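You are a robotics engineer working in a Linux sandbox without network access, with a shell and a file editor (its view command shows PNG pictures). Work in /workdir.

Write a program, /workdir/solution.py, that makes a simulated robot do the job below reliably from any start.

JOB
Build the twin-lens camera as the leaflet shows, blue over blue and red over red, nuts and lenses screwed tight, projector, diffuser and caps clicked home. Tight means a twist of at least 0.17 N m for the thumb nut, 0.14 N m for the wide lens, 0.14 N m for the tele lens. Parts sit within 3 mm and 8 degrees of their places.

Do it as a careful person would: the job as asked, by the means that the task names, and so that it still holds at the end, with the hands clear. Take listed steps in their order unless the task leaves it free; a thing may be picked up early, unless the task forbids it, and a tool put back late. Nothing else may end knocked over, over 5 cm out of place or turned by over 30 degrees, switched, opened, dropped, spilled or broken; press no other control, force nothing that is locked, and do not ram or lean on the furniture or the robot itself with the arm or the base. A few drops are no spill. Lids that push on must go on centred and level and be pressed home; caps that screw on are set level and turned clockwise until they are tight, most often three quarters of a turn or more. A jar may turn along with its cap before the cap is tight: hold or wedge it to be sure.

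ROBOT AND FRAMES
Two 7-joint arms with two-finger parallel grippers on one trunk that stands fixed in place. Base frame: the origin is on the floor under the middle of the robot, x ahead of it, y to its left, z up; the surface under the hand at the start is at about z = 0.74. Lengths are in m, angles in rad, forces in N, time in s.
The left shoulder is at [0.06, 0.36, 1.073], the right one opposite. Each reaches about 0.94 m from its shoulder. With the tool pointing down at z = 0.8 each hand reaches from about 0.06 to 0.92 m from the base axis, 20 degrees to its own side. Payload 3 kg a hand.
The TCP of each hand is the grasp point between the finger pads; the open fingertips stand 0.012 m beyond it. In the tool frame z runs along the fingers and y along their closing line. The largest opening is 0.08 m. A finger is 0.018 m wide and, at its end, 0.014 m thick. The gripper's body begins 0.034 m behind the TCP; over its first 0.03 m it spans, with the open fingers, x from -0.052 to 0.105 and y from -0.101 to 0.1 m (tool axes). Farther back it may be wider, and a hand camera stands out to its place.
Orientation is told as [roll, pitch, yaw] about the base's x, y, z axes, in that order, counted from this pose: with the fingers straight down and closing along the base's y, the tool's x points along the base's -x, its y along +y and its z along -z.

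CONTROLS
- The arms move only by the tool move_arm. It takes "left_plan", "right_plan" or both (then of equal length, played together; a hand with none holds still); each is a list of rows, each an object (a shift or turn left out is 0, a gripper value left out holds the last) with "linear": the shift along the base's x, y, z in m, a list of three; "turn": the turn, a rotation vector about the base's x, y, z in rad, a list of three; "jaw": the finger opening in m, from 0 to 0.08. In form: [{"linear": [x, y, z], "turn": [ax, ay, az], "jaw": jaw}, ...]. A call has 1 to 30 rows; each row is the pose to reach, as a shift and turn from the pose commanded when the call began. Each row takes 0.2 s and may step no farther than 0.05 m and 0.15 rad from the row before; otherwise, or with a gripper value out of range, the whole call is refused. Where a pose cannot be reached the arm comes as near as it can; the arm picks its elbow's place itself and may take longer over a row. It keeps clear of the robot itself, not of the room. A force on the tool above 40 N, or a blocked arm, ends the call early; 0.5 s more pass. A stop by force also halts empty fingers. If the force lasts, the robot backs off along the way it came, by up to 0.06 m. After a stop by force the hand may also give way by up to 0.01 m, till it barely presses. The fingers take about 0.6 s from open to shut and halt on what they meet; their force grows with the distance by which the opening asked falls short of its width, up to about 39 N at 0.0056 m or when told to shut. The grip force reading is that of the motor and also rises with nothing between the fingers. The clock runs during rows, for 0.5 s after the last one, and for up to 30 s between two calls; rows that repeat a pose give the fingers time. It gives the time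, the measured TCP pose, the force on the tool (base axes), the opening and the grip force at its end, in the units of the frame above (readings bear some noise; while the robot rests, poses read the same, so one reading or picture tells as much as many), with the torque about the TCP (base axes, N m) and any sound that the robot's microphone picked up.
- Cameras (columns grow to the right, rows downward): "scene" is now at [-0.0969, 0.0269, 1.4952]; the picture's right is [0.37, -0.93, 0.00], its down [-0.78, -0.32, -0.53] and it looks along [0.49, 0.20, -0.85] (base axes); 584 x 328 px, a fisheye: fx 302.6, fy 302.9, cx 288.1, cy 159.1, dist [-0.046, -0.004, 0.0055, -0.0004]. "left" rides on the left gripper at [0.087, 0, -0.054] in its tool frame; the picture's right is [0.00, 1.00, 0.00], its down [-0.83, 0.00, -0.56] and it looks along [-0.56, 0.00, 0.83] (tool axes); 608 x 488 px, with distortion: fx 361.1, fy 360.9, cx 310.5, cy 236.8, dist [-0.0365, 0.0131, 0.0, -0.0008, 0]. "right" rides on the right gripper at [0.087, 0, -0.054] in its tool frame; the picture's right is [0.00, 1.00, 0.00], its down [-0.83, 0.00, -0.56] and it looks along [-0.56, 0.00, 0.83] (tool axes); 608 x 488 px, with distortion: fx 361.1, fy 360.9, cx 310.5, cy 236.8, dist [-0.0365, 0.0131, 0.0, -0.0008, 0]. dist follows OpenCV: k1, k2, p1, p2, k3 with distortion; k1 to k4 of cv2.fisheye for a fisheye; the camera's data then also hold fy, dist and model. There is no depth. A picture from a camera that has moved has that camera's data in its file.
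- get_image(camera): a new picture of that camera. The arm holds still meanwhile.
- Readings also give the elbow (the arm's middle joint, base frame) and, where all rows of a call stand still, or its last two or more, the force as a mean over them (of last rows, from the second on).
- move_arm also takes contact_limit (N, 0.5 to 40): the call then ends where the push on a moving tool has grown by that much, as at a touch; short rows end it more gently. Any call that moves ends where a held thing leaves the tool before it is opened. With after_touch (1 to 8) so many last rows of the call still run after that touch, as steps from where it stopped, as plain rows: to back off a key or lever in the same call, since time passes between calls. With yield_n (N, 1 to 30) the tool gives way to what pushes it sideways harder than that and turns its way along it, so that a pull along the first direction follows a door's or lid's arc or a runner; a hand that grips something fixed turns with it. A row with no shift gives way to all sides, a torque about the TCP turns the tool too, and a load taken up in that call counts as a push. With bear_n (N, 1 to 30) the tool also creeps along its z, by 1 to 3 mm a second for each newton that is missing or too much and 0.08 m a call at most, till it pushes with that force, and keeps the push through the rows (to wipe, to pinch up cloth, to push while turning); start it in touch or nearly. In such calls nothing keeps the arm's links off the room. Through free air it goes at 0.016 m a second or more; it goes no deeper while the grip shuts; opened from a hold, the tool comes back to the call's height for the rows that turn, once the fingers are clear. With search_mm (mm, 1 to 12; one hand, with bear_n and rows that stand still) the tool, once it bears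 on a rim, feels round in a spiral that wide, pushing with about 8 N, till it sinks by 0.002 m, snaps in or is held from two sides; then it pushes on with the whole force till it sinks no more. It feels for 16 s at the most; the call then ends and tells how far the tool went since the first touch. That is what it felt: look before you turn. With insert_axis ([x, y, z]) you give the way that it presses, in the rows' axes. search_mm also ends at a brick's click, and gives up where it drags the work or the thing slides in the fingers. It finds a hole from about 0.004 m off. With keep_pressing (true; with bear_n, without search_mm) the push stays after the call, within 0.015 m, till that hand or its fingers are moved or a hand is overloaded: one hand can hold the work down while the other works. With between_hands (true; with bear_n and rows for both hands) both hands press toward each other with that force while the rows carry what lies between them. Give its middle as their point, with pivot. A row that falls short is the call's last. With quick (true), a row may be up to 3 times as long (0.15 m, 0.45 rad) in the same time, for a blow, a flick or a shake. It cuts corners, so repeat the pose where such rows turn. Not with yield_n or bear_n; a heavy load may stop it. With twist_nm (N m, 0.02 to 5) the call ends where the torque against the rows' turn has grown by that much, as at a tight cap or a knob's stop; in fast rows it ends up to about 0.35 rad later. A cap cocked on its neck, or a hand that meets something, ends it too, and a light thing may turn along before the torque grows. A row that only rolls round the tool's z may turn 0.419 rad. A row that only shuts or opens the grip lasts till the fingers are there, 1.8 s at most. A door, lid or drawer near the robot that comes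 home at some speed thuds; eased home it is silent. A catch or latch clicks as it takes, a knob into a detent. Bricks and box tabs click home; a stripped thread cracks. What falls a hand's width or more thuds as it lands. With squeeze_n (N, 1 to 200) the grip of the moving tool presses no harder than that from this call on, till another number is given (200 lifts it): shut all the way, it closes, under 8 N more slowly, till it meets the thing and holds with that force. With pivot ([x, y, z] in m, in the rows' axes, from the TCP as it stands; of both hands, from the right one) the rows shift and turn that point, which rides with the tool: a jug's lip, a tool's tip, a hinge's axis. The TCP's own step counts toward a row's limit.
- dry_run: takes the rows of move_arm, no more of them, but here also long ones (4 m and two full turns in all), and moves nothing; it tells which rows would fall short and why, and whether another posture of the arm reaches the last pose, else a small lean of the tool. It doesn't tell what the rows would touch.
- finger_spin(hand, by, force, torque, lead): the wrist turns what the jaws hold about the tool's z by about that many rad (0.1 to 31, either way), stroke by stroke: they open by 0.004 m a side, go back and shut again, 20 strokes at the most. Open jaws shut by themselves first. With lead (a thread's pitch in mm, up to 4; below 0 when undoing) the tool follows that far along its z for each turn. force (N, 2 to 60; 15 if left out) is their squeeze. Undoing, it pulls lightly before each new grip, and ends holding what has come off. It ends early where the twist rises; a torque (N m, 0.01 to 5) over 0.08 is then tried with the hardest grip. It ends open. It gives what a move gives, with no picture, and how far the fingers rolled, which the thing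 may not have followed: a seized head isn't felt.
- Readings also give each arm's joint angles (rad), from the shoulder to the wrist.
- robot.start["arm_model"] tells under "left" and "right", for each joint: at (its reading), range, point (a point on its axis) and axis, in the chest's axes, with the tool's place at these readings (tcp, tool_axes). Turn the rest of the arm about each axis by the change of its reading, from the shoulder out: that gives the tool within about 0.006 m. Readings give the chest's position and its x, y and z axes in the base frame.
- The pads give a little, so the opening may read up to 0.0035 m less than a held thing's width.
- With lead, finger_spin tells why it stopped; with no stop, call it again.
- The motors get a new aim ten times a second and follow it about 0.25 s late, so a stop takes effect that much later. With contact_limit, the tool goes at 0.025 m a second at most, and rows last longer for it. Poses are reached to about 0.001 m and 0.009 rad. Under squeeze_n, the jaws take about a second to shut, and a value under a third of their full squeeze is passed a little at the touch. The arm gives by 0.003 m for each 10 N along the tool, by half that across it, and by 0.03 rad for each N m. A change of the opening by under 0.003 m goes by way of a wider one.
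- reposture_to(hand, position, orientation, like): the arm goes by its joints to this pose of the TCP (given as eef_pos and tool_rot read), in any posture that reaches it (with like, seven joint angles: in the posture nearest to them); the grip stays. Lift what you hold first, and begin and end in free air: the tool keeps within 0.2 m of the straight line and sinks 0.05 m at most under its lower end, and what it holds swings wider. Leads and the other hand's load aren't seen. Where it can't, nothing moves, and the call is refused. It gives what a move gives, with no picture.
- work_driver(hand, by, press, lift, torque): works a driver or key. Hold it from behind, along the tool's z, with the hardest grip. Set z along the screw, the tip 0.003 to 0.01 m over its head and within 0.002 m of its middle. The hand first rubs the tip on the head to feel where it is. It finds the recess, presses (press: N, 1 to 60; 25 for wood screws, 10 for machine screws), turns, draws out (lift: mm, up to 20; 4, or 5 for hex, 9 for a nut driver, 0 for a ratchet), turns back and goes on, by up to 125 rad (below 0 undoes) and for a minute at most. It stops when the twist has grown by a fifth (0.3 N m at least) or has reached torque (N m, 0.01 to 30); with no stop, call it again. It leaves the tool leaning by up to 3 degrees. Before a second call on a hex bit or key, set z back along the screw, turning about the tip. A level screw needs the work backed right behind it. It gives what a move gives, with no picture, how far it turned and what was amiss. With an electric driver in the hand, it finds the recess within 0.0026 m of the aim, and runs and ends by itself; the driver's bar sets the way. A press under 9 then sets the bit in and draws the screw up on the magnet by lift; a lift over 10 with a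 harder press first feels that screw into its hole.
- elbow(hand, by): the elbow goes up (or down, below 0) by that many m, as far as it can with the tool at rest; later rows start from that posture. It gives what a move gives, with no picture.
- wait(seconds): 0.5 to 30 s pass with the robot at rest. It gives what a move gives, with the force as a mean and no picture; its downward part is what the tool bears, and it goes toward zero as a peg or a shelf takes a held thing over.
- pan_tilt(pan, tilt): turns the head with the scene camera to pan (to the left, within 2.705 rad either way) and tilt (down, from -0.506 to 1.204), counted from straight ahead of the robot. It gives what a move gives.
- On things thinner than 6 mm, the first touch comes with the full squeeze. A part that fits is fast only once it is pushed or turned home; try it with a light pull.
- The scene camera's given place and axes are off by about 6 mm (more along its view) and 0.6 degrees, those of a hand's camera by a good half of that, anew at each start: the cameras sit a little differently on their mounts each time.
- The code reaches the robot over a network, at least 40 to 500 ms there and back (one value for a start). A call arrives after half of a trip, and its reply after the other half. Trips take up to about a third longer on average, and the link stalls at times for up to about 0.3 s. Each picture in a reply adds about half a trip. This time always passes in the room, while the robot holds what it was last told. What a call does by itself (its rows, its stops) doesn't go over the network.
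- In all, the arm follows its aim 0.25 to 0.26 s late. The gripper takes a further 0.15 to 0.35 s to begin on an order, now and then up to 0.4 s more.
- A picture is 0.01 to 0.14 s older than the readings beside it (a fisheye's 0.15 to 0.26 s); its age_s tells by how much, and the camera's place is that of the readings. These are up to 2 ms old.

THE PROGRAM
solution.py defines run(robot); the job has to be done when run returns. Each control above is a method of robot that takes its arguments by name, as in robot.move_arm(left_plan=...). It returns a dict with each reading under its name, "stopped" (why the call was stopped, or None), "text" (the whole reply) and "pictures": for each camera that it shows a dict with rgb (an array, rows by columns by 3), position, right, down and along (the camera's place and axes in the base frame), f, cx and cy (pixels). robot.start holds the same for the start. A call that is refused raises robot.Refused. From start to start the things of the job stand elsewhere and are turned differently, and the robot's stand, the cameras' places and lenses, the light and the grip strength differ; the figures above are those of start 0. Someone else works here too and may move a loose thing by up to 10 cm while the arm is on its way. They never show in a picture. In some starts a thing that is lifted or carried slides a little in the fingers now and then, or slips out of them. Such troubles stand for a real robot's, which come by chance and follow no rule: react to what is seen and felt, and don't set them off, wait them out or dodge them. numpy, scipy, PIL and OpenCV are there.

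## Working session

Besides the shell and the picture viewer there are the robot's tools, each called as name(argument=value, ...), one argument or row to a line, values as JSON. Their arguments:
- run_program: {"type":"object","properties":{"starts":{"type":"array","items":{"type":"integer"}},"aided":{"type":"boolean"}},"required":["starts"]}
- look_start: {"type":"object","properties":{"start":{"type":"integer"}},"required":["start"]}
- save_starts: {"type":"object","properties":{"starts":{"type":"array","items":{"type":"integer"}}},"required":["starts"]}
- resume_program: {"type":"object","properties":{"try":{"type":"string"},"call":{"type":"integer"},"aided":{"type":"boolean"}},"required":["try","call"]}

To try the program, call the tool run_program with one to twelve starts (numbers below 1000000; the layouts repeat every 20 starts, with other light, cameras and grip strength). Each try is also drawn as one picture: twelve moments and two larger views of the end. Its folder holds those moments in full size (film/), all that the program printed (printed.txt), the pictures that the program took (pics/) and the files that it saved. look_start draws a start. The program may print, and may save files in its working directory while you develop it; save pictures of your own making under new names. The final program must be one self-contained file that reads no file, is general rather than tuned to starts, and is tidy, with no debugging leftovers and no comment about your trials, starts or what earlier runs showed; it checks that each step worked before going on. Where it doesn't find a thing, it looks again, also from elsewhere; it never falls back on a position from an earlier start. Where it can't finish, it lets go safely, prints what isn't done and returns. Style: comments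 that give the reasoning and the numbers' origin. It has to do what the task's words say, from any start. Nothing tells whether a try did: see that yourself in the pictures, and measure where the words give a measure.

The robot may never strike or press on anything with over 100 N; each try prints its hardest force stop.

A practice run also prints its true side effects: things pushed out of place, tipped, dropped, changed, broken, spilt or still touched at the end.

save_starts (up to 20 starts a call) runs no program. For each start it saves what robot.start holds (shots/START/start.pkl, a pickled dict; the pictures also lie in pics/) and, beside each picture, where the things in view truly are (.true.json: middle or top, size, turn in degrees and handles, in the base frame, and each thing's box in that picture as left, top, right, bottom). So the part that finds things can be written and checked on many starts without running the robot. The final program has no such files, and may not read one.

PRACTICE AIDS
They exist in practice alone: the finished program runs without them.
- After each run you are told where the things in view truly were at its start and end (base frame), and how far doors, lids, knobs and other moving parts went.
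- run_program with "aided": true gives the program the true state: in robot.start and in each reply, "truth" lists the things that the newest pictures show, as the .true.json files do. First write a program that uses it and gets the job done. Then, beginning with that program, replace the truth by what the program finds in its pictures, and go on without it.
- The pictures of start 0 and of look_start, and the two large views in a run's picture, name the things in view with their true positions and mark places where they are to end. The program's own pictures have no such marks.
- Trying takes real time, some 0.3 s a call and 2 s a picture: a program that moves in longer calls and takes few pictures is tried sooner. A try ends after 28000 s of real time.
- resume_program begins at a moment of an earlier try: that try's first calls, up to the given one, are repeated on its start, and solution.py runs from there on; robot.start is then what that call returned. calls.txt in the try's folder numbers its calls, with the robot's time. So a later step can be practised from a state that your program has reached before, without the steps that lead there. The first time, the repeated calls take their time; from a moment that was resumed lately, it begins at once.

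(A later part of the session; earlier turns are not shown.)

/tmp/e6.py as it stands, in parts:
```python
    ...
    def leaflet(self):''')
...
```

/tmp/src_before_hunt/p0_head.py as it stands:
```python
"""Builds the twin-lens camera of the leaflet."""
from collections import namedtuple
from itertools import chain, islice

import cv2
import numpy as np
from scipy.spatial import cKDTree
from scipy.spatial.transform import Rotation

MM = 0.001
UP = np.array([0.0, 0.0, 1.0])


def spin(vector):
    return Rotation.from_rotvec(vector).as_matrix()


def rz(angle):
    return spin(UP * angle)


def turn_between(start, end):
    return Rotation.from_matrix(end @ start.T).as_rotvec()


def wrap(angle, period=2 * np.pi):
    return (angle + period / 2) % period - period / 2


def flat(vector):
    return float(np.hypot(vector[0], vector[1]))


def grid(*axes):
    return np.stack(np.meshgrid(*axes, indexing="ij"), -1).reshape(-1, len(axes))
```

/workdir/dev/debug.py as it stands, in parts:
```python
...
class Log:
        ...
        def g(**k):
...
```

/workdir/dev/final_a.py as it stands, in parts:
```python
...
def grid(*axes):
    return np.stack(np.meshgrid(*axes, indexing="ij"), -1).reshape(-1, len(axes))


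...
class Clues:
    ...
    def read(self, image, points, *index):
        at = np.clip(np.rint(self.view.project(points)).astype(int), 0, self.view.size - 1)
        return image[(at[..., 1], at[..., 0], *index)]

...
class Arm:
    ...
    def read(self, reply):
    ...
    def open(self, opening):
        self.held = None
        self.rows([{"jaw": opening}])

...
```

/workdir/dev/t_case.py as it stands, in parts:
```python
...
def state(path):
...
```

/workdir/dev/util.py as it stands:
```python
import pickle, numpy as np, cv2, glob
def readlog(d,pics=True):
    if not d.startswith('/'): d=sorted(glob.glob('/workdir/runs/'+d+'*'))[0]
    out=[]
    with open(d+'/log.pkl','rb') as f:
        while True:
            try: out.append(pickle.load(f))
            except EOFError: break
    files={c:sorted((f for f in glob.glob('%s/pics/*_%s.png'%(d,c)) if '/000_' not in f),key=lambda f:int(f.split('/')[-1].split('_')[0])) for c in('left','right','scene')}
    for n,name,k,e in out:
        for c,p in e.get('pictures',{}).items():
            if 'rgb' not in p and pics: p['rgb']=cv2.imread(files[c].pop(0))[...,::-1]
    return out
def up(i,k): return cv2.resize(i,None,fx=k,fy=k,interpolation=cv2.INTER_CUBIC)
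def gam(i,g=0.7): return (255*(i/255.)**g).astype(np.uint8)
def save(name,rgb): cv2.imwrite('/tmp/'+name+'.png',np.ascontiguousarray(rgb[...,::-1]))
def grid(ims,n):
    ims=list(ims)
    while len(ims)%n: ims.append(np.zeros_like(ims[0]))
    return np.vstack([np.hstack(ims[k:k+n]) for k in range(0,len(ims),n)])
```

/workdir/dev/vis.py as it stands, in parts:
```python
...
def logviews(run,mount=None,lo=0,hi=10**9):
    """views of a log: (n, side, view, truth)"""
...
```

```bash
cd /workdir && cat src/p6_job.py
```

```text
# ---------------------------------------------------------------- the job

Step = namedtuple("Step", "kind host x z mouth click thread twist", defaults=(False, 0, 0))
# The leaflet's steps. Each part goes on its host, x mm along the base, its foot z mm over the
# table; mouth mm higher it first meets what guides it. A thread takes it down the last so many
# mm, and twist is the least that counts as tight (N m).
EYES, STUDS = (-EYE_X, EYE_X), (-STUD_X, STUD_X)
STEPS = ([Step("board", "base", x, 22, 7.2) for x in EYES]
         + [Step("filter", "board", x, 30.7, 5.5) for x in EYES]
         + [Step("baffle", "board", x, 24, 21) for x in EYES]
         + [Step("projector", "base", 0, 19.3, 7, click=True)]
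         + [Step("spacer", "base", x, 18, 45) for x in STUDS]
         + [Step("plate", "base", 0, 48, 15)]
         + [Step("nut", "base", x, 54, 9, thread=5.7, twist=0.17) for x in STUDS]
         + [Step("diffuser", "plate", 0, 49, 5.2, click=True),
            Step("wide", "plate", -EYE_X, 54, 4.3, thread=4.3, twist=0.14),
            Step("tele", "plate", EYE_X, 54, 4.3, thread=4.3, twist=0.14),
            Step("blue cap", "wide", -EYE_X, 84.5, 9.8, click=True),
            Step("red cap", "tele", EYE_X, 104.5, 9.7, click=True)])
PITCH = 1 * MM
# Squeezes (N): parts slide in the fingers under 15 N; 200 stands for the hardest grip.
FIRM, HARDEST = 28, 200


class Job(Bench):
    """Builds the camera with the arm that reaches it best; the other one hands parts over."""

    def __init__(self, robot):
        super().__init__(robot)
        self.builder, self.troubled, self.doubts = self.arms[0], False, []

    def prepare(self):
        self.survey(["base"] + [step.kind for step in STEPS])
        large = [thing for thing in self.work + self.loose if thing.kind in ("base", "plate")]
        self.builder = min(self.arms,
                           key=lambda arm: max(flat(t.position - arm.shoulder) for t in large))

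    def do(self, step):
        """Carries out one step, with up to six tries."""
        for tries_left in reversed(range(6)):
            try:
                self.seats = [self.seat(step).moved(UP * step.thread * MM)]
                self.recover()
                self.fetch(step)
                self.insert(step)
                if step.thread:
                    self.screw(step)
                self.confirm(step)
                return
            except Trouble as trouble:
                print(f"{step.kind}: {trouble}")
                self.troubled = True
                if not tries_left or isinstance(trouble, Missing):
                    raise

    def host(self, step):
        place = self.work[0].point([step.x * MM, 0, 0])
        return min((thing for thing in self.work if thing.kind == step.host),
                   key=lambda thing: flat(thing.position - place))

    def seat(self, step):
        """The step's part as it is to end."""
        host = self.host(step)
        x, y, _ = host.point([step.x * MM if host.kind in ("base", "plate") else 0, 0, 0])
        return Thing(step.kind, [x, y, self.table + step.z * MM], rz(self.work[0].yaw))

    def seating(self, step, held, yaw, height=0):
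        """The pose that brings a held part so many mm over its seat, as near this yaw as fits."""
        seat = self.seat(step)
        if step.kind in KEYED:
            part = held.on(hand_at(pose_for(held, seat.position, yaw)))
            yaw += wrap(seat.yaw - part.yaw, KEYED[step.kind])
        return pose_for(held, seat.position + UP * height * MM, yaw)

    def seatings(self, step, held, room):
        """The yaws at which the builder can seat a held part, with their merits, the best first."""
        arm, points, found = self.builder, self.obstacles(), []
        for turn in np.arange(-WRIST, WRIST, 1.3 if step.kind in KEYED else 0.1):
            pose = self.seating(step, held, arm.easy_yaw(self.seat(step).position) + turn)
            merit = self.merit(arm, pose, GRIPS[step.kind].width + AJAR, points, room)
            if merit is not None:
                found.append((merit, pose[5]))
        return sorted(found, reverse=True)

    # ------------------------------------------------------------ taking parts

    def fetch(self, step):
        """Ends with the step's part in the builder's fingers, held upright."""
        for _ in range(8):
            parts = [thing for thing in self.loose if thing.kind == step.kind]
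            # One that has fallen comes first: it may lie in the way.
            part = min(parts or [self.seek(step.kind, self.work[0].position)], key=lambda thing: (
                self.stands(thing), flat(thing.position - self.seat(step).position)))
            ready = self.stands(part) or part.kind == "plate"
            grips = self.grips(self.builder, part) if ready else []
            if part.kind in KEYED:
                grips = [(merit + seatings[0][0], pose, width) for merit, pose, width in grips
                         if (seatings := self.seatings(step, part.within(hand_at(pose)), MM))]
            if grips:
                if self.pick(self.builder, part, *max(grips, key=lambda grip: grip[0])[1:]):
                    return
                continue
            # It is too far off, hemmed in or fallen: it has to be moved, or else a neighbour first.
            if not any(map(self.shift, chain([part], self.hindrances(part)))) \
                    and not self.drag(part):
                raise Trouble(f"there is no room to take the {part.kind}")
        raise Trouble(f"the {step.kind} could not be taken")

    def takes(self, part):
        """Each arm's best way to take a part, leaning if need be: arm, merit, pose and width."""
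        return [(arm, *grip) for arm in self.arms for grip in (
            self.grips(arm, part, np.linspace(-0.45, 0.45, 7))
            if self.stands(part) or part.kind == "plate" else self.rescues(arm, part))[:1]]

    def hindrances(self, part):
        """The part's neighbours, the nearest first: all that are as close as the fingers need
        (40 mm), and those within the gripper's width whose absence would let it be taken."""
        loose = self.loose
        for other in sorted(loose, key=lambda thing: footprint_gap(thing, part.middle)):
            gap = footprint_gap(other, part.middle) - part.radius
            if other is not part and gap < 0.13:
                self.loose = [thing for thing in loose if thing is not other]
                hinders, self.loose = gap < 0.04 or self.takes(part), loose
                if hinders:
                    yield other

    def shift(self, part):
        """Has either arm move a part to a free place; False if neither can."""
        options = self.takes(part)
        if options:
            arm, _, pose, width = max(options, key=lambda option: option[1])
            dbg("  shift", arm.side, part.kind, round(np.degrees(part.tilt)), np.degrees(pose[3:]), width * 1000, np.array(landing(part.within(hand_at(pose)))) * (57.3, 100, 1))  #DBG
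            if self.pick(arm, part, pose, width):
                self.set_down(arm)
        return bool(options)

    def drag(self, part):
        """Draws a part that no grip fits 40 mm into the open, with the shut fingertips on top of
        it; False if there is no room even for that."""
        points, top = self.obstacles(part), np.r_[part.middle[:2], part.extent(UP)]
        walls = cKDTree(points[points[:, 2] > part.bottom + 2 * MM, :2])
        tracks = [np.outer((0, 0.2, 0.5, 1), rz(k * np.pi / 8)[:, 0] * 0.04) for k in range(16)]
        track = max(tracks, key=lambda track: walls.query((top + track)[:, :2])[0].sum()
                    * self.ground.holds(top + 2 * track).all())
        options = []
        for arm in self.arms:
            for yaw, pitch in grid(np.arange(24) * np.pi / 12, np.linspace(-0.4, 0.4, 5)):
                poses = [drawn_back(np.r_[top + way, 0, pitch, arm.wound(yaw, top)], TIP)
                         for way in track]
                merits = [self.merit(arm, pose, 0, points) for pose in poses]
                if None not in merits:
                    options.append((min(merits), arm, poses[0]))
        if options:
            _, arm, self.aim = max(options, key=lambda option: option[0])
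            dbg("  drag", arm.side, part.kind, track[-1] * 1000, np.degrees(self.aim[3:]))  #DBG
            self.travel(arm, drawn_back(self.aim, 0.02), 0)
            arm.feel(drawn_back(self.aim, -5 * MM))
            arm.go(arm.pose + np.r_[track[-1], 0, 0, 0], step=0.01)
            arm.go(drawn_back(arm.pose, 0.03))
            self.seek_anew(part)
        return bool(options)

    def sight(self, arm, part, reach, least=GOOD_MATCH):
        """The part as a new picture shows it within reach (m) of its place, or None."""
        view, others = arm.look(), self.things(part.position, part)
        if self.stands(part):
            found, score = locate(view, part, reach, others)
        else:
            # A fallen part was measured from three sides; a fifth of its edges will do here.
            (found, score), least = fit([view], part, spread_of(part, 0.3 * MM, 0), others), 0.2
        dbg("  pick", part.kind, (found.position - part.position) * 1000, round(score, 2), dbg_truth(found))  #DBG
        return found if score > least else None

    def pick(self, arm, part, pose, width):
        """Takes the part in about this pose. False if it lies elsewhere or otherwise than was
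        thought; it has then been found anew."""
        self.aim = pose
        offset, turn = pose[:3] - part.position, pose[5] - part.yaw
        # Two looks, the second with the fingertips just over the part: it may be moved any time.
        over = depth_in_hand(part, pose) + 5 * MM
        self.travel(arm, drawn_back(pose, over + 0.03), width + WIDE)
        for reach in (10 * MM, 3 * MM):
            found = self.sight(arm, part, reach)
            if not found:
                self.seek_anew(part)
                return False
            self.loose[self.loose.index(part)], part = found, found
            swing = wrap(part.yaw + turn - pose[5])
            if abs(swing) > 0.5:
                return False
            pose = np.r_[part.position + offset, pose[3:5], pose[5] + swing]
            if reach > 3 * MM:
                arm.go(drawn_back(pose, over))
        arm.settle(drawn_back(pose, over))
        if arm.feel(pose, 3 * MM):
            # Within 2.5 mm of the aim it is the table or the part's own foot.
            short = np.linalg.norm(arm.pose[:3] - pose[:3])
            if short > 2.5 * MM:
                raise Trouble(f"the hand met something beside the {part.kind}")
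            pose = drawn_back(pose, short + 1.5 * MM)
        arm.settle(pose)
        arm.shut(FIRM)
        # In the hand's shadow a light part matches at only 0.5.
        found = self.sight(arm, part, 2 * MM, 0.3) if self.stands(part) else part
        if abs(arm.opening - width + MM) > 3 * MM or not found:
            raise Trouble(f"the {part.kind} is not well between the fingers")
        self.loose.remove(part)
        arm.held, arm.width = found.within(hand_at(arm.pose)), width
        # The pads centre the part along their closing line.
        arm.held.position[1] -= arm.held.middle[1]
        dbg("  held", found.within(hand_at(arm.pose)).position * 1000, arm.opening, dbg_truth(found))  #DBG
        arm.go(raised(arm.pose, 0.02), step=0.01)
        return True

    def set_down(self, arm):
        """Sets the held part, upright if it can, on a free place where the builder can take it."""
        part, points = arm.load(), self.obstacles()
        pitch, lean, stands = landing(arm.held)

        def resting(place, yaw):
            pose = np.r_[0, 0, 0, 0, pitch, yaw]
            lowest = min(arm.load(pose).bottom, gripper_at(pose, arm.width + AJAR).bottom)
            return pose + np.r_[(place - arm.load(pose).middle)[:2], place[2] - lowest, 0, 0, 0]

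        def rate(pose):
            poses = [pose]
            if not stands:
                # A part laid on its side has to suit the grip that will then stand it up.
                lying = arm.load(pose)
                yaw = arm.wound(np.arctan2(*-lying.axes[1::-1, 2]), pose)
                poses.append(drawn_back(np.r_[lying.middle, 0, -0.3, yaw], TIP))
            merits = [self.merit(arm, pose, arm.width + AJAR, points) for pose in poses]
            return None if None in merits or max(map(arm.strain, poses)) > 0.1 else sum(merits)

        for place in self.free_places(part, {arm, self.builder}, 0.07 if stands else 0.12)[:300]:
            poses = [resting(place, arm.easy_yaw(place) + t) for t in np.arange(-2.4, 2.5, 0.3)]
            options = [(merit, pose) for pose in poses if (merit := rate(pose)) is not None]
            if options and self.grips(self.builder, Thing(part.kind, place)):
                break
        else:
            raise Trouble(f"there is no free place for the {part.kind}")
        self.aim = pose = max(options, key=lambda option: option[0])[1]
        dbg("  set down", arm.side, part.kind, pose[:3] * 1000, np.degrees(pose[3:]), round(lean, 2), stands)  #DBG
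        self.travel(arm, raised(pose, 0.025))
        spare = gripper_at(pose, arm.width + AJAR).bottom - self.table
        arm.feel(raised(pose, -min(spare, 6 * MM)))
        part = arm.load()
        if lean > 0.1 or not stands:
            self.loose.append(part)
            self.let_go(arm, part)
            self.seek_anew(part)
        else:
            self.loose.append(Thing(part.kind, [*part.position[:2], self.table], rz(part.yaw)))
            self.let_go(arm, part)

    def let_go(self, arm, part):
        arm.open(arm.width + AJAR)
        arm.go(drawn_back(arm.pose, depth_in_hand(part, arm.pose) + 0.02), step=0.015)

    # ------------------------------------------------------------ fitting parts

    def stroke_range(self, step):
        """The widest span of yaws through which the open hand can turn at the step's seat."""
        yaws = np.sort([yaw for _, yaw in self.seatings(step, self.builder.held, 0.5 * MM)])
        spans = np.split(yaws, 1 + np.flatnonzero(np.diff(yaws) > 0.15))
        span = max(spans, key=len)
        if len(span) < 3:
            raise Trouble(f"there is no room to turn the {step.kind}")
        return span[0], span[-1]

    def line_up(self, step):
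        """Brings the held part just over its seat, going by pictures of both; gives the yaw."""
        arm = self.builder
        for _ in range(5):
            # The grip was chosen with room to spare, and the fingers' model is 1 mm oversize.
            seatings = self.seatings(step, arm.held, -MM)
            if not seatings:
                raise Trouble(f"there is no room to seat the {step.kind}")
            yaw = self.stroke_range(step)[1] - 0.15 if step.thread else seatings[0][1]
            self.aim = self.seating(step, arm.held, yaw)
            if step.kind == "plate":
                # From straight above, the plate hides all of the base.
                aside = rz(yaw) @ (0, 0.06, 0)
                aside *= -np.sign(aside @ (self.aim[:3] - arm.shoulder))
                view = self.look_from(arm, self.aim + np.r_[aside + UP * 0.035, 0, 0, 0])
                if not self.follow_work(view, [arm.load()]):
                    self.find_work()
            self.travel(arm, self.seating(step, arm.held, yaw, step.mouth + 24))
            arm.feel(self.seating(step, arm.held, yaw, step.mouth + 4), 4 * MM)
            view = arm.look()
            self.check_grip(view)
            if step.kind != "plate":
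                if not self.follow_work(view, [arm.load()]):
                    self.find_work()
                    continue
                self.refine_host(step, view)
            pose = self.seating(step, arm.held, yaw, step.mouth + 2)
            # After a larger change the picture is taken again.
            if flat(pose - arm.pose) < 3 * MM and abs(pose - arm.pose)[3:].max() < 0.06:
                arm.settle(pose)
                return yaw
        raise Trouble(f"the {step.kind} could not be lined up")

    def insert(self, step):
        """Sets the held part on its seat, or on the start of its thread."""
        arm = self.builder

        def short():
            return (arm.load().position[2] - self.seat(step).position[2]) / MM - step.thread

        for _ in range(3):
            yaw = self.line_up(step)
            dbg("  aim", dbg_truth(arm.load()), dbg_truth(self.work[0]))  #DBG
            arm.heard = ""
            arm.feel(self.seating(step, arm.held, yaw, step.thread - 2))
            dbg("  touch", round(short(), 1), arm.heard, dbg_truth(arm.load()))  #DBG
            if short() > 1.5:
                arm.rows([{}] * 2, bear_n=8, search_mm=4)
                dbg("  search", round(short(), 1), arm.heard, dbg_truth(arm.load()))  #DBG
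            for force in (14, 24):
                if step.click and "snap" not in arm.heard:
                    arm.shut(HARDEST)
                    arm.rows([{}] * 8, bear_n=force)
                    dbg("  press", force, round(short(), 1), arm.heard, dbg_truth(arm.load()))  #DBG
            if "snap" in arm.heard if step.click else short() < 2:
                return
            arm.go(raised(arm.pose, (step.mouth + 8 - step.thread - short()) * MM), step=0.01)
        raise Trouble(f"the {step.kind} did not go in")

    def check_grip(self, view):
        """Measures how the held part has slid or turned between the pads."""
        arm = self.builder
        part = arm.load()
        spans = (4 * MM, 0, 4 * MM, 0, 0.05 if part.kind == "plate" else 0.15,
                 0.3 if part.kind == "board" else 0)
        found, share = pin_down(view, [part], spans, self.work, view.hand.axes)
        if share < 0.6:
            slid = [part.moved(view.hand.axes[:, 2] * by * MM) for by in (7, 14, 21)]
            found, share = pin_down(view, [found] + slid, spans, self.work, view.hand.axes)
        dbg("  grip", (found.position - part.position) @ view.hand.axes * 1000, np.degrees(turn_between(part.axes, found.axes) @ view.hand.axes), round(share, 2), round(match(view, found, self.work), 2), dbg_truth(part), dbg_truth(found))  #DBG
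        if share < 0.4:
            raise Trouble(f"the {part.kind} is not well between the fingers")
        # A shift along the line of sight is measured only to 1.5 mm. What shows as less than
        # 2.5 px is therefore left as it was measured on the table.
        outline = part.edges(view.position)[0]
        if np.percentile(np.hypot(*(view.project(found.point(part.local(outline)))
                                    - view.project(outline)).T), 80) > 2.5:
            dbg("  grip changed")  #DBG
            arm.held = found.within(view.hand)

    def refine_host(self, step, view):
        """A host has up to 1 mm of play on the base, so it is measured by itself as well."""
        host = self.host(step)
        others = [thing for thing in self.work if thing is not host] + [self.builder.load()]
        found, share = fit([view], host, spread_of(host, 0.5 * MM, 0.004), others, widths=(2, 1.5))
        dbg("  host", (found.position - host.position) * 1000, round(found.yaw - host.yaw, 4), round(share, 2))  #DBG
        if share > 0.5:
            self.work[self.work.index(host)] = found

    def roll(self, by, **options):
        """Rolls the builder's hand about the vertical in the longest rows allowed."""
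        count = 1 + int(abs(by) / 0.4)
        return self.builder.rows([{"turn": [0, 0, by * (k + 1) / count]} for k in range(count)],
                                 **options)

    def screw(self, step):
        """Turns the part down its thread stroke by stroke, and then tight."""
        arm, (low, high) = self.builder, self.stroke_range(step)
        grip, full = GRIPS[step.kind], 2 * np.pi * step.thread * MM / PITCH
        x, y, _ = arm.load().position
        arm.held, turned, seated, peaks = None, 0, False, []

        def take_anew(yaw):
            rest = np.clip(full - turned, 0, full) * PITCH / (2 * np.pi)
            arm.open(grip.width + AJAR)
            self.roll(yaw - arm.pose[5])
            arm.settle(np.r_[x, y, self.table + step.z * MM + rest + grip.tip + TIP, 0, 0, yaw])

        while turned < 1.6 * full:
            before = arm.pose[5]
            if seated:
                peak = self.tighten(step, low)
                seated = peak > 0.1
                peaks += [peak] if seated else []
            else:
                # The first stroke presses a little, so that the thread takes.
                free = self.roll(low - before, twist_nm=0.12, **({} if turned else {"bear_n": 3}))
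                seated = not free or arm.twist > 0.1
            turned += before - arm.pose[5]
            dbg("  stroke", round(turned, 1), not seated, arm.twist, (arm.pose[:3] - (x, y, self.table)) * 1000)  #DBG
            if peaks and turned < full - 4 * np.pi:
                break
            # A weak grip slips at about 0.2 N m but gains a degree with each pass, so each
            # further pass may do with less of a margin: from a half down to a tenth.
            if peaks and (max(peaks) > (1.6 - 0.1 * len(peaks)) * step.twist or len(peaks) == 5):
                if max(peaks) < step.twist:
                    self.doubts.append(f"the {step.kind} took a twist of only {max(peaks):.2f} N m")
                return
            take_anew(high)
            if not seated:
                arm.shut(16)
        turned = min(turned, full)
        while turned > -np.pi:
            take_anew(low)
            arm.shut(HARDEST)
            self.roll(high - low)
            turned -= high - low
        arm.held = Thing(step.kind, [0, 0, grip.tip + TIP], TOOL_DOWN)
        raise Trouble(f"the {step.kind} did not run down its thread")

    def tighten(self, step, low):
        """Turns on in small steps with the hardest grip; gives the highest twist that lasted.

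        A reading is off by 0.02 N m, so three in a row are averaged. It ends at one and a half
        times the twist that is asked: the base would turn along at about 0.4 N m.
        """
        arm = self.builder
        zero = np.mean([arm.robot.wait(seconds=0.5)[f"{arm.side}_moment"][2] for _ in range(3)])
        arm.shut(HARDEST)
        twists, peak = [0, 0], 0
        while arm.pose[5] > low + 0.05 and len(twists) < 30 and peak < 1.5 * step.twist:
            self.roll(-0.05)
            twists.append(arm.twist - zero)
            peak = max(peak, np.mean(twists[-3:]))
        dbg("  tighten", round(zero, 3), round(peak, 3), np.round(twists[2:], 2).tolist(), arm.heard)  #DBG
        return peak

    def confirm(self, step):
        """Lets go, and sees from up to three sides whether the part sits in its place."""
        arm = self.builder
        grip, held = arm.pose.copy(), arm.held
        self.let_go(arm, self.seat(step))
        for view in chain([arm.look()], islice(self.views_round(grip[:3]), 2)):
            if self.follow_work(view, [self.seat(step)]):
                seat = self.seat(step)
                spans = 3 * MM, 3 * MM, 0, 0, 0, 0.1 if step.kind in KEYED else 0
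                found, share = pin_down(view, [seat], spans, self.work)
                dbg("  confirm", step.kind, (found.position - seat.position) * 1000, round(found.yaw - seat.yaw, 4), round(share, 2), round(match(view, found, self.work), 2), dbg_truth(found), dbg_truth(seat))  #DBG
                if (share > 0.45 and flat(found.position - seat.position) < 2 * MM
                        and abs(wrap(found.yaw - seat.yaw)) < 0.07):
                    self.work.append(found)
                    return
        if step.click or step.thread:
            # The click or the twist has shown it to be fast; pulling at it would lift the base.
            self.work.append(self.seat(step))
            return
        self.travel(arm, drawn_back(grip, held.height), GRIPS[step.kind].width + WIDE)
        arm.feel(grip, 3 * MM)
        arm.shut(FIRM)
        arm.held = held
        raise Trouble(f"the {step.kind} is not in its place")

    def recover(self):
        """Gets a hand out of wherever a step ended, and a part in it back onto the table."""
        if not self.troubled:
            return
        self.troubled = False
        if self.aim is not None:
            self.shunned.append(self.aim)
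        for arm in self.unparked:
            lost = arm.load() if arm.has_lost_part() else None
            if lost or not arm.held:
                arm.open(min(0.08, arm.opening + AJAR))
            with suppress(Trouble):
                arm.move(drawn_back(arm.pose, 0.06), step=0.01)
            if lost:
                self.seek(lost.kind, lost.middle)
            elif arm.held:
                self.set_down(arm)
            else:
                for part in [part for part in self.loose if not self.stands(part)][:1]:
                    self.seek_anew(part)


def run(robot):
    job, steps = Job(robot), list(STEPS)
    try:
        job.prepare()
        while steps:
            dbg("==", steps[0].kind, steps[0].x)  #DBG
            job.do(steps[0])
            steps.pop(0)
    except Exception as trouble:  # Whatever it is, the hands have to let go and get clear.
        job.troubled = True
        print(f"Stopped: {trouble}. Not done: {', '.join(step.kind for step in steps)}.")
    try:
        job.recover()
        for arm in job.unparked:
            job.park(arm)
    except Trouble as trouble:
        print(f"The hands are not parked: {trouble}.")
    if not steps:
        print(", but ".join(["The camera is built"] + job.doubts) + ".")
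```

```bash
cd /workdir && cat src/p0_head.py src/p4_arm.py; cat dev/t_case.py; cat dev/debug.py
```

```text
"""Builds the twin-lens camera of the leaflet."""
from collections import namedtuple
from contextlib import suppress
from itertools import chain, islice

import cv2
import numpy as np
from scipy.spatial import cKDTree
from scipy.spatial.transform import Rotation

MM = 0.001
UP = np.array([0.0, 0.0, 1.0])


def spin(vector):
    return Rotation.from_rotvec(vector).as_matrix()


def rz(angle):
    return spin(UP * angle)


def turn_between(start, end):
    return Rotation.from_matrix(end @ start.T).as_rotvec()


def wrap(angle, period=2 * np.pi):
    return (angle + period / 2) % period - period / 2


def flat(vector):
    return float(np.hypot(vector[0], vector[1]))


def unit(vector):
    return vector / (np.linalg.norm(vector) + 1e-12)


def grid(*axes):
    return np.stack(np.meshgrid(*axes, indexing="ij"), -1).reshape(-1, len(axes))



# ---------------------------------------------------------------- moving

TOOL_DOWN = np.diag([-1.0, 1.0, -1.0])
# With the tool upright at the table's level an arm gets to 0.80 m from its shoulder.
REACH = 0.775
# The last joint has 5.72 rad; this much either way of its middle leaves a little for the elbow.
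WRIST = 2.7


class Trouble(Exception):
    """A step went wrong; it may be tried again."""


class Missing(Trouble):
    """A thing was not found, though it was looked for from everywhere."""


def rotation(pose):
    return Rotation.from_euler("xyz", pose[3:]).as_matrix()


def hand_at(pose, opening=0.0):
    return fingers(pose[:3], rotation(pose) @ TOOL_DOWN, opening)


def gripper_at(pose, opening):
    hand = hand_at(pose, opening)
    return Thing("gripper", hand.position, hand.axes, hand.solids + BODY)


def raised(pose, by):
    return pose + np.r_[0, 0, by, 0, 0, 0]


def drawn_back(pose, by):
    """The pose so far back along the fingers."""
    return pose + np.r_[rotation(pose)[:, 2] * by, 0, 0, 0]


def depth_in_hand(part, pose):
    """How far the hand must draw back from the pose till its fingertips are clear of the part."""
    back = rotation(pose)[:, 2]
    return part.extent(back) - pose[:3] @ back + TIP


def path_through(poses, step):
    """Poses along straight lines through the given ones, at most step and 0.13 rad apart."""
    path = [poses[0]]
    for pose in poses[1:]:
        way = pose - path[-1]
        count = 1 + int(max(np.linalg.norm(way[:3]) / step, np.linalg.norm(way[3:]) / 0.13))
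        path += list(path[-1] + way * np.arange(1, count + 1)[:, None] / count)
    return path


def pose_for(held, position, yaw):
    """The pose, at this yaw of the hand, in which a held part stands upright at position."""
    lean = np.cross(TOOL_DOWN @ held.axes[:, 2], UP)
    size = np.linalg.norm(lean) + 1e-9
    turn = rz(yaw) @ spin(lean / size * np.arcsin(min(size, 1)))
    roll, pitch, heading = Rotation.from_matrix(turn).as_euler("xyz")
    position = position - turn @ TOOL_DOWN @ held.position
    return np.r_[position, roll, pitch, yaw + wrap(heading - yaw)]


class Arm:
    """One arm. A pose is x, y, z, roll, pitch and yaw; the yaw counts on past half a turn."""

    def __init__(self, robot, side):
        self.robot, self.side, self.sign = robot, side, 1 if side == "left" else -1
        self.shoulder = np.array([0.06, 0.36 * self.sign, 1.073])
        self.held, self.width = None, 0  # The held part in the tool's axes, and its width there.
        self.tint, self.heard = None, ""
        self.read(robot.start)
        picture = robot.start["pictures"][side]
        self.mount = np.r_[(picture["position"] - self.pose[:3]) @ camera_axes(picture), 0, 0, 0]

    def easy_yaw(self, point):
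        """The yaw at the middle of the wrist's range, with the tool at this point."""
        return np.arctan2(*(point[:2] - self.shoulder[:2])[::-1]) - self.sign * np.pi / 4

    def wound(self, yaw, point):
        return self.easy_yaw(point) + wrap(yaw - self.easy_yaw(point))

    def strain(self, pose):
        """How awkward the pose is with the elbow up, as so many m of room; infinite if too much.

        By the arm's model, upper arm and forearm are 0.327 and 0.393 m long, and the forearm's
        axis points 0.21 rad under its line. The wrist is 0.207 m behind the TCP and 0.088 m aside.
        """
        ahead, _, back = rotation(pose).T
        forearm = span = pose[:3] + 0.207 * back - self.shoulder
        for _ in range(3):
            aside = unit(forearm - (forearm @ back) * back)
            wrist = span - 0.088 * aside
            far, hinge = np.linalg.norm(wrist), unit(np.cross(UP, wrist))
            dip = 0.21 + np.arccos(min(1, (0.393 ** 2 + far ** 2 - 0.327 ** 2) / (0.786 * far)))
            forearm = spin(hinge * dip) @ wrist / far
            # A leaning tool that comes near the forearm's line may flip the wrist over.
            in_line = np.cross(forearm, hinge) @ back + 0.7 * abs(hinge @ back) < 0.3
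            if in_line:
                break
        roll = np.arctan2(np.cross(aside, ahead) @ back, aside @ ahead) + self.sign * np.pi / 4
        roll = max(abs(wrap(roll)), abs(pose[5] - self.easy_yaw(pose)))
        # The elbow folds to 0.22 m and stretches to 0.71 m. More than 0.2 m past the robot's
        # middle the hand would meet the other, parked one.
        if not 0.235 < far < 0.695 or roll > WRIST or pose[1] * self.sign < -0.2:
            return np.inf
        return roll ** 2 * MM + 0.2 * max(0, 0.35 - far) + 0.2 * (in_line and abs(pose[4]) > 0.2)

    def load(self, pose=None):
        return self.held.on(hand_at(self.pose if pose is None else pose))

    def has_lost_part(self):
        return self.held and self.opening < self.width - 5 * MM

    def read(self, reply):
        position, (roll, pitch, yaw) = (np.array(reply[f"{self.side}_{name}"])
                                        for name in ("eef_pos", "tool_rot"))
        self.pose = np.r_[position, roll, pitch, self.wound(yaw, position)]
        self.opening = reply[f"{self.side}_opening"]
        self.joints = np.array(reply[f"{self.side}_joint angles"])
        self.twist = reply[f"{self.side}_moment"][2]
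        self.heard += "".join(line for line in reply["text"].splitlines() if "heard" in line)

    def rows(self, rows, **options):
        """Plays rows; tells whether they ran to their end."""
        try:
            reply = self.robot.move_arm(**{f"{self.side}_plan": rows}, **options)
        except self.robot.Refused as refusal:
            raise Trouble(f"a move was refused: {refusal}")
        self.read(reply)
        dbg_reply(self, reply, options)  #DBG
        if self.has_lost_part():
            raise Trouble(f"the {self.held.kind} left the fingers")
        return not reply["stopped"]

    def move(self, *poses, step=0.045, jaw=None, **options):
        """Goes through the poses in straight lines; False if a touch ended the move."""
        path = path_through([self.pose, *poses], step)
        grip = {} if jaw is None else {"jaw": jaw}
        # 24 rows turn by less than half a turn, so that their rotation vectors don't flip.
        for first in range(0, len(path) - 1, 24):
            start, *leg = path[first:first + 25]
            rows = [dict(linear=(pose[:3] - start[:3]).tolist(),
                         turn=turn_between(rotation(start), rotation(pose)).tolist(), **grip)
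                    for pose in leg]
            if not self.rows(rows, **options):
                return False
            miss = self.pose - leg[-1]
            if np.linalg.norm(miss[:3]) > 10 * MM or np.linalg.norm(miss[3:]) > 0.06:
                raise Trouble(f"the {self.side} arm fell short of its aim")
        return True

    def go(self, *poses, **options):
        """A move through what should be free air."""
        if not self.move(*poses, **options):
            raise Trouble(f"the {self.side} hand met something on its way")

    def unwind(self):
        """Turns of the hand wind joints 1 and 3 against each other, and the elbow then swings
        out sideways, where it may meet the room. This brings it back over the shoulder."""
        first, second, third, fourth, _, sixth, last = self.joints
        if (abs(third) > 0.35 and abs(last + self.sign * np.pi / 4) < WRIST - 0.2
                and abs(self.pose[4]) < 0.3):
            before = self.pose  #DBG
            with suppress(self.robot.Refused):
                self.read(self.robot.reposture_to(
                    hand=self.side, position=self.pose[:3].tolist(),
                    orientation=wrap(self.pose[3:]).tolist(),
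                    like=[first + third, second, 0, fourth, 0, sixth, last]))
            dbg("  unwind", self.side, round(third, 2), "->", self.joints[2], (self.pose - before) * 1000)  #DBG

    def settle(self, pose):
        """Each move ends up to 1 mm off at random; small corrections take that out."""
        for _ in range(4):
            miss = pose - self.pose
            if flat(miss) < 0.45 * MM and abs(miss[2]) < MM and abs(miss[3:]).max() < 0.008:
                break
            self.go(pose)

    def feel(self, pose, step=2 * MM):
        """Moves toward the pose until it touches; 2 mm a row keeps the late stop under 10 N."""
        return not self.move(pose, step=step, contact_limit=3)

    def shut(self, force):
        self.rows([{"jaw": 0}], squeeze_n=force)

    def open(self, opening):
        self.held = None
        self.rows([{"jaw": opening}])

    def look(self):
        # The hand creeps for a moment after a move, and a picture comes without readings.
        self.read(self.robot.wait(seconds=0.5))
        picture = self.robot.get_image(camera=self.side)["pictures"][self.side]
        view = View(picture, hand_at(self.pose, self.opening), self.mount, self.tint)
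        self.tint = view.tint
        dbg_view(self, view)  #DBG
        return view
"""t_case RUN state.pkl lo hi kind: hunts in the logged views"""
from vis import *
import time
def state(path):
    S=pickle.load(open(path,'rb')); T=lambda t:t and Thing(*t,RAILS if t[0]=='rails' else None)
    class R: pass
    job=Job.__new__(Job); job.table=.74; job.ground=Ground(.74,[]); job.ground.__dict__.update(S['ground'])
    job.work,job.loose,job.fixed=([T(t) for t in S[k]] for k in('work','loose','fixed')); job.shunned=[]; job.arms=[]
    for side,(m,*_) in zip(('left','right'),S['arms']):
        a=Arm.__new__(Arm); a.side=side; a.sign=1 if side=='left' else -1; a.shoulder=np.array([.06,.36*a.sign,1.073]); a.mount=m; a.held=None; job.arms.append(a)
    job.builder=job.arms[S['builder']]
    return job
def case(run,path,lo,hi,kind):
    job=state(path); V=logviews(run,{a.side:a.mount for a in job.arms},lo,hi)[-3:]
    any(job.follow_work(v,[]) for v in V)
    K=job.work+job.loose+job.fixed; C=[Clues(v,K,job.ground) for v in V]
    t=min((t for v in V for t in v.truth if t['name']==NAMES[kind]),key=lambda t:flat(V[0].hand.position-t['centre']))
    S=suspects(C,kind,K,job.ground.around(V[0].hand.position,.15)); t0=time.time()
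    score,part=hunt(C,S[0],K,.74); print('truth',t['centre'],t['tilt'],'suspect',S[0].position,'time',time.time()-t0)
    for f in sorted(DBG['hunt'],key=lambda f:-f[0])[:4]: print('  %.2f'%f[1],np.array(f[2].info),round(np.degrees(f[2].tilt)),(f[2].middle-t['centre'])*1000)
    return job,part
if __name__=='__main__':
    job,part=case(sys.argv[1],sys.argv[2],int(sys.argv[3]),int(sys.argv[4]),sys.argv[5]); job.loose.append(part)
    for a in job.arms: print(a.side,[(round(m,2),np.degrees(p[3:]),w) for m,p,w in job.rescues(a,part)[:2]])


# ---- development only
import pickle, time
np.set_printoptions(precision=1, suppress=True, linewidth=200)
DBG = {"n": 0, "t": 0, "truth": [], "t0": time.time()}
NAMES = {'base':'camera base','board':'sensor board','filter':'filter cell','baffle':'light baffle','spacer':'spacer','plate':'front plate','nut':'thumb nut','projector':'dot projector','diffuser':'diffuser','wide':'wide lens','tele':'tele lens','blue cap':'lens cap','red cap':'lens cap'}
def dbg(*a): print(f"[{DBG['n']} {DBG['t']:.0f}s]", *a, flush=True)
def dbg_reply(arm, reply, options):
    s = reply["stopped"]
    if s and not any(w in s for w in ("as much as was asked", "twist", "torque")): dbg("  STOP", s[:150], np.r_[arm.pose[:3] * 1000, np.degrees(arm.pose[3:])])
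    for l in reply["text"].splitlines():
        if "heard" in l and "snap" not in l: dbg("  HEARD", l)
def dbg_view(arm, view): view.n = DBG["n"]; DBG.setdefault("views", {})[view.n] = view if DBG.get("keep") else None
def dbg_truth(thing):
    T = [t for t in DBG["truth"] if t["name"] == NAMES[thing.kind]]
    if not T: return ""
    c = thing.point([0, 0, thing.height / 2])
    t = min(T, key=lambda t: np.linalg.norm(c - t["centre"]))
    return f"T{(np.array(t['centre']) - c) * 1000}" + (f"tilt{t['tilt']}" if t["tilt"] else "") + (f"yaw{wrap(t['yaw'] - np.degrees(thing.yaw), 90):.0f}" if thing.kind in KEYED else "")
def dbg_stock(bench, sightings):
    for c in bench.work + bench.loose:
        s = [round(s, 2) for s, t in sightings if t.kind == c.kind and flat(t.position - c.position) < .012]
        dbg("  stock", c.kind, c.position * 1000, round(np.degrees(c.yaw)), sorted(s)[::-1])
    dbg("  wrong", len(sightings), "leaflet", len(bench.ground.leaflet))
class TimeUp(BaseException): pass
class Log:
    def __init__(s, robot): s._r = robot; s.start = robot.start; s.Refused = robot.Refused
    def __getattr__(s, name):
        f = getattr(s._r, name)
        def g(**k):
            if time.time() - DBG['t0'] > DBG.get('limit', 3000) and not DBG.get('replay'): raise TimeUp()
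            r = f(**k); DBG["n"] += 1; DBG["t"] = r.get("time_s", DBG["t"])
            DBG["truth"] = r.get("truth") or []
            if not DBG.get("replay"):
                e = {a: b for a, b in r.items() if a != "pictures"}
                e["pictures"] = {c: {a: b for a, b in p.items() if a != "rgb"} for c, p in r.get("pictures", {}).items()}
                with open("log.pkl", "ab") as o: pickle.dump((DBG["n"], name, k, e), o)
            return r
        return g
_run = run
def run(robot):
    if not DBG.get("replay"):
        st = dict(robot.start); st["pictures"] = {c: {a: b for a, b in p.items() if a != "rgb"} for c, p in st["pictures"].items()}
        pickle.dump(st, open("start.pkl", "wb"))
    try: _run(Log(robot))
    except TimeUp: dbg('TIME UP')
    dbg("real time", round(time.time() - DBG["t0"]), "cpu", round(time.process_time()))
```

```bash
cd /workdir && ls runs | tail -12; grep -n "" runs/041_start169/printed.txt | tail -30 | cut -c1-200; cat dev/vis.py dev/pics.py dev/mkresume.py | head -120; ls /tmp/res*
```

```text
039_start218
039_start219
040_start205
040_start210
041_start160
041_start161
041_start162
041_start163
041_start165
041_start167
041_start168
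041_start169
80:[297 570s]   pick filter [ 0.2 -0.4  0. ] 0.97 T[-0.5  0.2  0. ]
81:[304 579s]   pick filter [0.  0.4 0. ] 0.97 T[-0.5 -0.2  0. ]
82:[304 579s]   held [ 0.2  0.1 20. ] 0.0186 T[-0.5 -0.2  0. ]
83:[307 587s] INJECTED at row 12 of 18
84:[307 587s]   STOP injected slip [489.4  20.2 849.9   0.    0.2 -81.6]
85:filter: the filter left the fingers
86:[319 610s]   work [0.  0.1 0. ] -0.0025 0.84 0.91 T[ 0.4 -0.3 -0.1]yaw0
87:[319 610s] seek filter [496.  66.] 0.82 [494.2  73.2 747.5] 2 T[-0.2  0.8 -0.5]
88:[323 625s]   pick filter [-0.1  0.6  0. ] 0.95 T[-0.1  0.4  0. ]
89:[326 628s]   pick filter [0.1 0.2 0. ] 0.97 T[-0.1  0.2  0. ]
90:[334 638s]   pick filter [-0.1 -0.6  0. ] 0.96 T[-0.1  0.8  0. ]
91:[334 638s]   held [-0.8 -0.2 20.1] 0.0184 T[-0.1  0.8  0. ]
92:[340 646s]   grip [ 0.6 -0.  -0.4] [ 0.  -0.2 -0. ] 0.71 0.94 T[-0.1 -0.2 -0.2] T[-0.4 -0.8 -0.6]
93:[340 646s]   work [-0.   0.3  0. ] -0.0041 0.47 0.86 T[ 0.4 -0.5 -0.1]yaw1
94:[340 646s]   host [-0.7 -0.2  0. ] 0.0011 0.69
95:[344 652s]   aim T[0.6 0.8 0.2] T[ 0.4 -0.5 -0.1]yaw1
96:[345 654s]   touch 0.4  T[-0.4  0.2 -0.1]
97:[349 658s]   work [ 0.3 -0.1  0. ] 0.0007 0.57 0.85 T[ 0.  -0.4 -0.1]yaw1
98:[349 658s]   confirm filter [-0.1  0.2  0. ] 0.0 0.61 0.91 T[0.3 0.7 0.3] T[0.2 0.9 0.3]
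99:[349 658s] == filter 50
100:[349 658s]   shift left filter 0 [  0.   -8.6 -45. ] 19.400000000000002 [-8.6  0.   1. ]
101:[353 667s]   pick filter [0. 0. 0.] 0.0 T[ 79.5 -15.1   0. ]
102:[358 677s]   unwind left -0.57 -> -0.086 [0.2 0.4 0.4 0.  0.  4. ]
103:[364 690s]   unwind left 0.51 -> 0.115 [-0.2  0.5 -0.1 -1.  -4.  -5. ]
104:[370 703s]   unwind right 0.48 -> 0.044 [ 0.2  0.1 -0.2 -2.   0.  -0. ]
105:[440 808s]   unwind left 0.53 -> 0.105 [ 0.5  0.6 -0.1  0.  -2.  -2. ]
106:[459 834s]   unwind left -0.42 -> 0.08 [-0.2  0.4 -0.2  2.   0.  -0. ]
107:filter: no filter was found
108:Stopped: no filter was found. Not done: filter, baffle, baffle, projector, spacer, spacer, plate, nut, nut, diffuser, wide, tele, blue cap, red cap.
109:[470 849s] real time 748 cpu 208
import sys; sys.path.insert(0,'/workdir/dev')
from util import *
import json
__name__='vis'
exec(compile(''.join(open(f).read() for f in sorted(glob.glob('/workdir/src/p*.py'))+['/workdir/dev/debug.py']),'/workdir/solution.py','exec'))
np.set_printoptions(precision=2,suppress=True,linewidth=200)
TOOL0=np.diag([-1.,1,-1])
import util
def hand_of(e,h):
    return fingers(np.array(e[h+'_eef_pos']),Rotation.from_euler('xyz',e[h+'_tool_rot']).as_matrix()@TOOL0,e[h+'_opening'])
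def logviews(run,mount=None,lo=0,hi=10**9):
    """views of a log: (n, side, view, truth)"""
    out=[]; last=None; tint={}; m0={}
    for n,name,k,e in readlog(run):
        if name=='get_image':
            h=k['camera']
            if h=='scene': continue
            p=e['pictures'][h]; hand=hand_of(last,h)
            if h not in m0: m0[h]=np.r_[(np.array(p['position'])-hand.position)@camera_axes(p),0,0,0]
            if not lo<=n<=hi and h in tint: continue
            v=View(p,hand,(mount or {}).get(h,m0[h]),tint.get(h)); tint[h]=v.tint; v.m0=m0[h]; v.n=n; v.side=h; v.truth=e.get('truth')
            if lo<=n<=hi: out.append(v)
        elif 'left_eef_pos' in e: last=e
    return out
def draw(v,things,others=[],k=3,crop=True,pad=25,width=2,size=None):
    im=gam(up(v.rgb.astype(np.uint8),k),0.65).copy()
    for t in things:
        P,T=t.edges(v.position); vis=v.cast([v.hand]+things+others,P-v.position)[0]>0.995
        for u in v.project(P[vis]): cv2.circle(im,tuple(np.rint((u+.5)*k-.5).astype(int).tolist()),1+(k>3),(255,255,0),-1)
    if crop:
        u=np.vstack([v.project(t.corners()) for t in things]); c=(u.min(0)+u.max(0))/2*k
        s=size or int((u.max(0)-u.min(0)).max()*k+pad)
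        im=cv2.getRectSubPix(im,(s,s),tuple(c))
    return np.ascontiguousarray(im[::-1,::-1])
import sys; sys.path.insert(0,'/workdir/dev')
from util import *
L=readlog(sys.argv[1]); lo=int(sys.argv[2]) if len(sys.argv)>2 else 0; hi=int(sys.argv[3]) if len(sys.argv)>3 else 10**9
full=len(sys.argv)>4
ims=[]
for n,name,k,e in L:
    if name=='get_image' and lo<=n<=hi:
        i=list(e['pictures'].values())[0]['rgb'][::-1,::-1]
        i=cv2.resize(i,(456,366),interpolation=cv2.INTER_AREA) if full else i[:300,130:470]
        ims.append(cv2.putText(np.ascontiguousarray(gam(i,0.75)),str(n),(4,14),0,0.5,(255,255,0)))
    if e.get('stopped') and 'passed its limit' in e['stopped']: print(n,e['stopped'][:90],e['left_eef_pos'],e['left_tool_rot'])
save('a',grid(ims,4 if full else 5))
"""mkresume RUN CALL [out]: replays the run's own program up to CALL, writes an experiment that goes on from there"""
import sys; sys.path.insert(0,'/workdir/dev')
from util import *
import base64, zlib, io, contextlib
run,upto=sys.argv[1],int(sys.argv[2]); out=sys.argv[3] if len(sys.argv)>3 else '/tmp/res.py'
d=sorted(glob.glob('/workdir/runs/'+run+'*'))[0]
G={'__name__':'old'}; exec(compile(open(d+'/solution.py').read(),'old','exec'),G)
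class Halt(BaseException): pass
class Fake:
    class Refused(Exception): pass
    def __init__(s): s.L=readlog(run); s.start=pickle.load(open(d+'/start.pkl','rb')); s.k=0
    def __getattr__(s,name):
        def f(**k):
            if s.k>=min(upto,len(s.L)): raise Halt()
            n,nm,kk,e=s.L[s.k]
            if nm!=name:
                if name=='reposture_to': raise s.Refused()
                print('DIVERGED at',n,nm,name,file=sys.stderr); raise Halt()
            s.k+=1; return e
        return f
G['DBG'].update(replay=True); jobs=[]; init=G['Job'].__init__
def spy(self,robot): jobs.append(self); init(self,robot)
G['Job'].__init__=spy
buf=io.StringIO()
with contextlib.redirect_stdout(buf):
    try: G['run'](Fake())
    except Halt: pass
print(buf.getvalue()[-400:])
j=jobs[0]; T=lambda t:t and (t.kind,t.position,t.axes)
S=dict(work=[T(t) for t in j.work],loose=[T(t) for t in j.loose],fixed=[T(t) for t in j.fixed],ground={k:v for k,v in j.ground.__dict__.items() if k!='cells'},
  arms=[(a.mount,a.tint,T(a.held),a.width) for a in j.arms],builder=j.arms.index(j.builder),unparked=[j.arms.index(a) for a in j.unparked])
pickle.dump(S,open(out[:-3]+'.pkl','wb'))
open(out,'w').write('''
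import base64, zlib
STATE = pickle.loads(zlib.decompress(base64.b64decode(%r)))
def restore(job):
    T = lambda t: t and Thing(*t, RAILS if t[0] == "rails" else None)
    job.work, job.loose, job.fixed = ([T(t) for t in STATE[k]] for k in ("work", "loose", "fixed"))
    job.ground.__dict__.update(STATE["ground"])
    for a, (m, tint, held, w) in zip(job.arms, STATE["arms"]): a.mount, a.tint, a.held, a.width = m, tint, T(held), w
    job.builder, job.unparked, job.troubled = job.arms[STATE["builder"]], [job.arms[k] for k in STATE["unparked"]], True
Job.prepare = restore
_run2 = _run
def _run(robot):
    robot.start = dict(robot.start); robot.start["pictures"] = {c: robot.get_image(camera=c)["pictures"][c] for c in ("left", "right")}
    del STEPS[:len(STATE["work"]) - 1]
    _run2(robot)
'''%base64.b64encode(zlib.compress(pickle.dumps(S))).decode())
print('steps done',len(j.work)-1,[T(a.held) and a.held.kind for a in j.arms])
/tmp/res156.pkl
/tmp/res156.py
/tmp/res158.pkl
/tmp/res158.py
/tmp/res161.pkl
/tmp/res161.py
/tmp/res169.pkl
/tmp/res169.py
```

```bash
cd /workdir/dev && cat > /tmp/t169.py <<'E'
exec(open('/workdir/dev/t_case.py').read().split("if __name__")[0])
job=state('/tmp/res169.pkl'); g=job.ground
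V=logviews('041_start169',{a.side:a.mount for a in job.arms},353,372)
t=[t for v in V for t in v.truth or []]
names={}
for x in t: names[(x['name'],tuple(np.round(x['centre'],2)))]=x
for k,x in names.items(): print(x['name'],x['centre'],x.get('size'),x['yaw'])
im=np.zeros(g.bare.shape+(3,),np.uint8); im[g.seen]=60; im[g.bare]=(0,120,120); im[(g.inland>0)]+=np.array((100,0,0),np.uint8)
im=cv2.resize(im,None,fx=3,fy=3,interpolation=cv2.INTER_NEAREST)
px=lambda p:tuple(np.rint((p[:2]-g.cells[0,0,:2])[::-1]/g.CELL*3).astype(int).tolist())
for p in g.leaflet: cv2.circle(im,px(p),1,(255,255,255),-1)
for x in names.values(): cv2.circle(im,px(np.array(x['centre'])),5,(255,255,0),1)
cv2.circle(im,px(np.array([.816,.261])),7,(255,0,255),2)
save('a',np.ascontiguousarray(im[::-1,::-1]))
save('b',grid([gam(np.ascontiguousarray(v.rgb[::-1,::-1].astype(np.uint8)),.75) for v in V[:4]],2))
print(g.leaflet[0],g.leaflet[-40])
E
./py /tmp/t169.py
```

```text
camera base [0.493, -0.064, 0.771] [0.226, 0.072, 0.063] -75.0
sensor board [0.48, -0.016, 0.769] [0.038, 0.038, 0.014] -75.0
filter cell [0.816, 0.261, 0.747] [0.02, 0.02, 0.014] 66.0
light baffle [0.4, 0.463, 0.751] [0.034, 0.033, 0.023] 140.0
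sensor board [0.506, -0.113, 0.769] [0.038, 0.038, 0.014] -75.0
light baffle [0.394, 0.253, 0.751] [0.034, 0.033, 0.023] 25.0
spacer [0.524, -0.223, 0.755] [0.016, 0.015, 0.03] -169.0
front plate [0.609, 0.361, 0.759] [0.222, 0.048, 0.01] -83.0
thumb nut [0.462, -0.332, 0.747] [0.024, 0.024, 0.014] 174.0
thumb nut [0.653, -0.192, 0.747] [0.024, 0.024, 0.014] 2.0
dot projector [0.679, -0.027, 0.753] [0.022, 0.022, 0.027] -96.0
diffuser [0.442, -0.247, 0.749] [0.024, 0.024, 0.018] -58.0
wide lens [0.55, 0.114, 0.76] [0.04, 0.04, 0.04] -13.0
lens cap [0.583, -0.254, 0.746] [0.046, 0.046, 0.012] -87.0
tele lens [0.348, -0.351, 0.77] [0.031, 0.031, 0.06] 97.0
lens cap [0.384, -0.005, 0.746] [0.037, 0.037, 0.012] 136.0
spacer [0.558, 0.196, 0.755] [0.016, 0.015, 0.03] -59.0
filter cell [0.48, -0.015, 0.778] [0.02, 0.02, 0.014] -118.0
[ 0.74 -0.19  0.74] [0.74 0.23 0.74][ WARN:0@1.954] global loadsave.cpp:1063 imwrite_ Unsupported depth image for selected encoder is fallbacked to CV_8U.
libpng warning: Image height exceeds user limit in IHDR
libpng error: Invalid IHDR data
```

```bash
cd /workdir/dev && sed -i 's/save(.b.,grid(/save("b",util.grid(/' /tmp/t169.py && ./py /tmp/t169.py | tail -1
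```

```text
[ 0.74 -0.19  0.74] [0.74 0.23 0.74]
```

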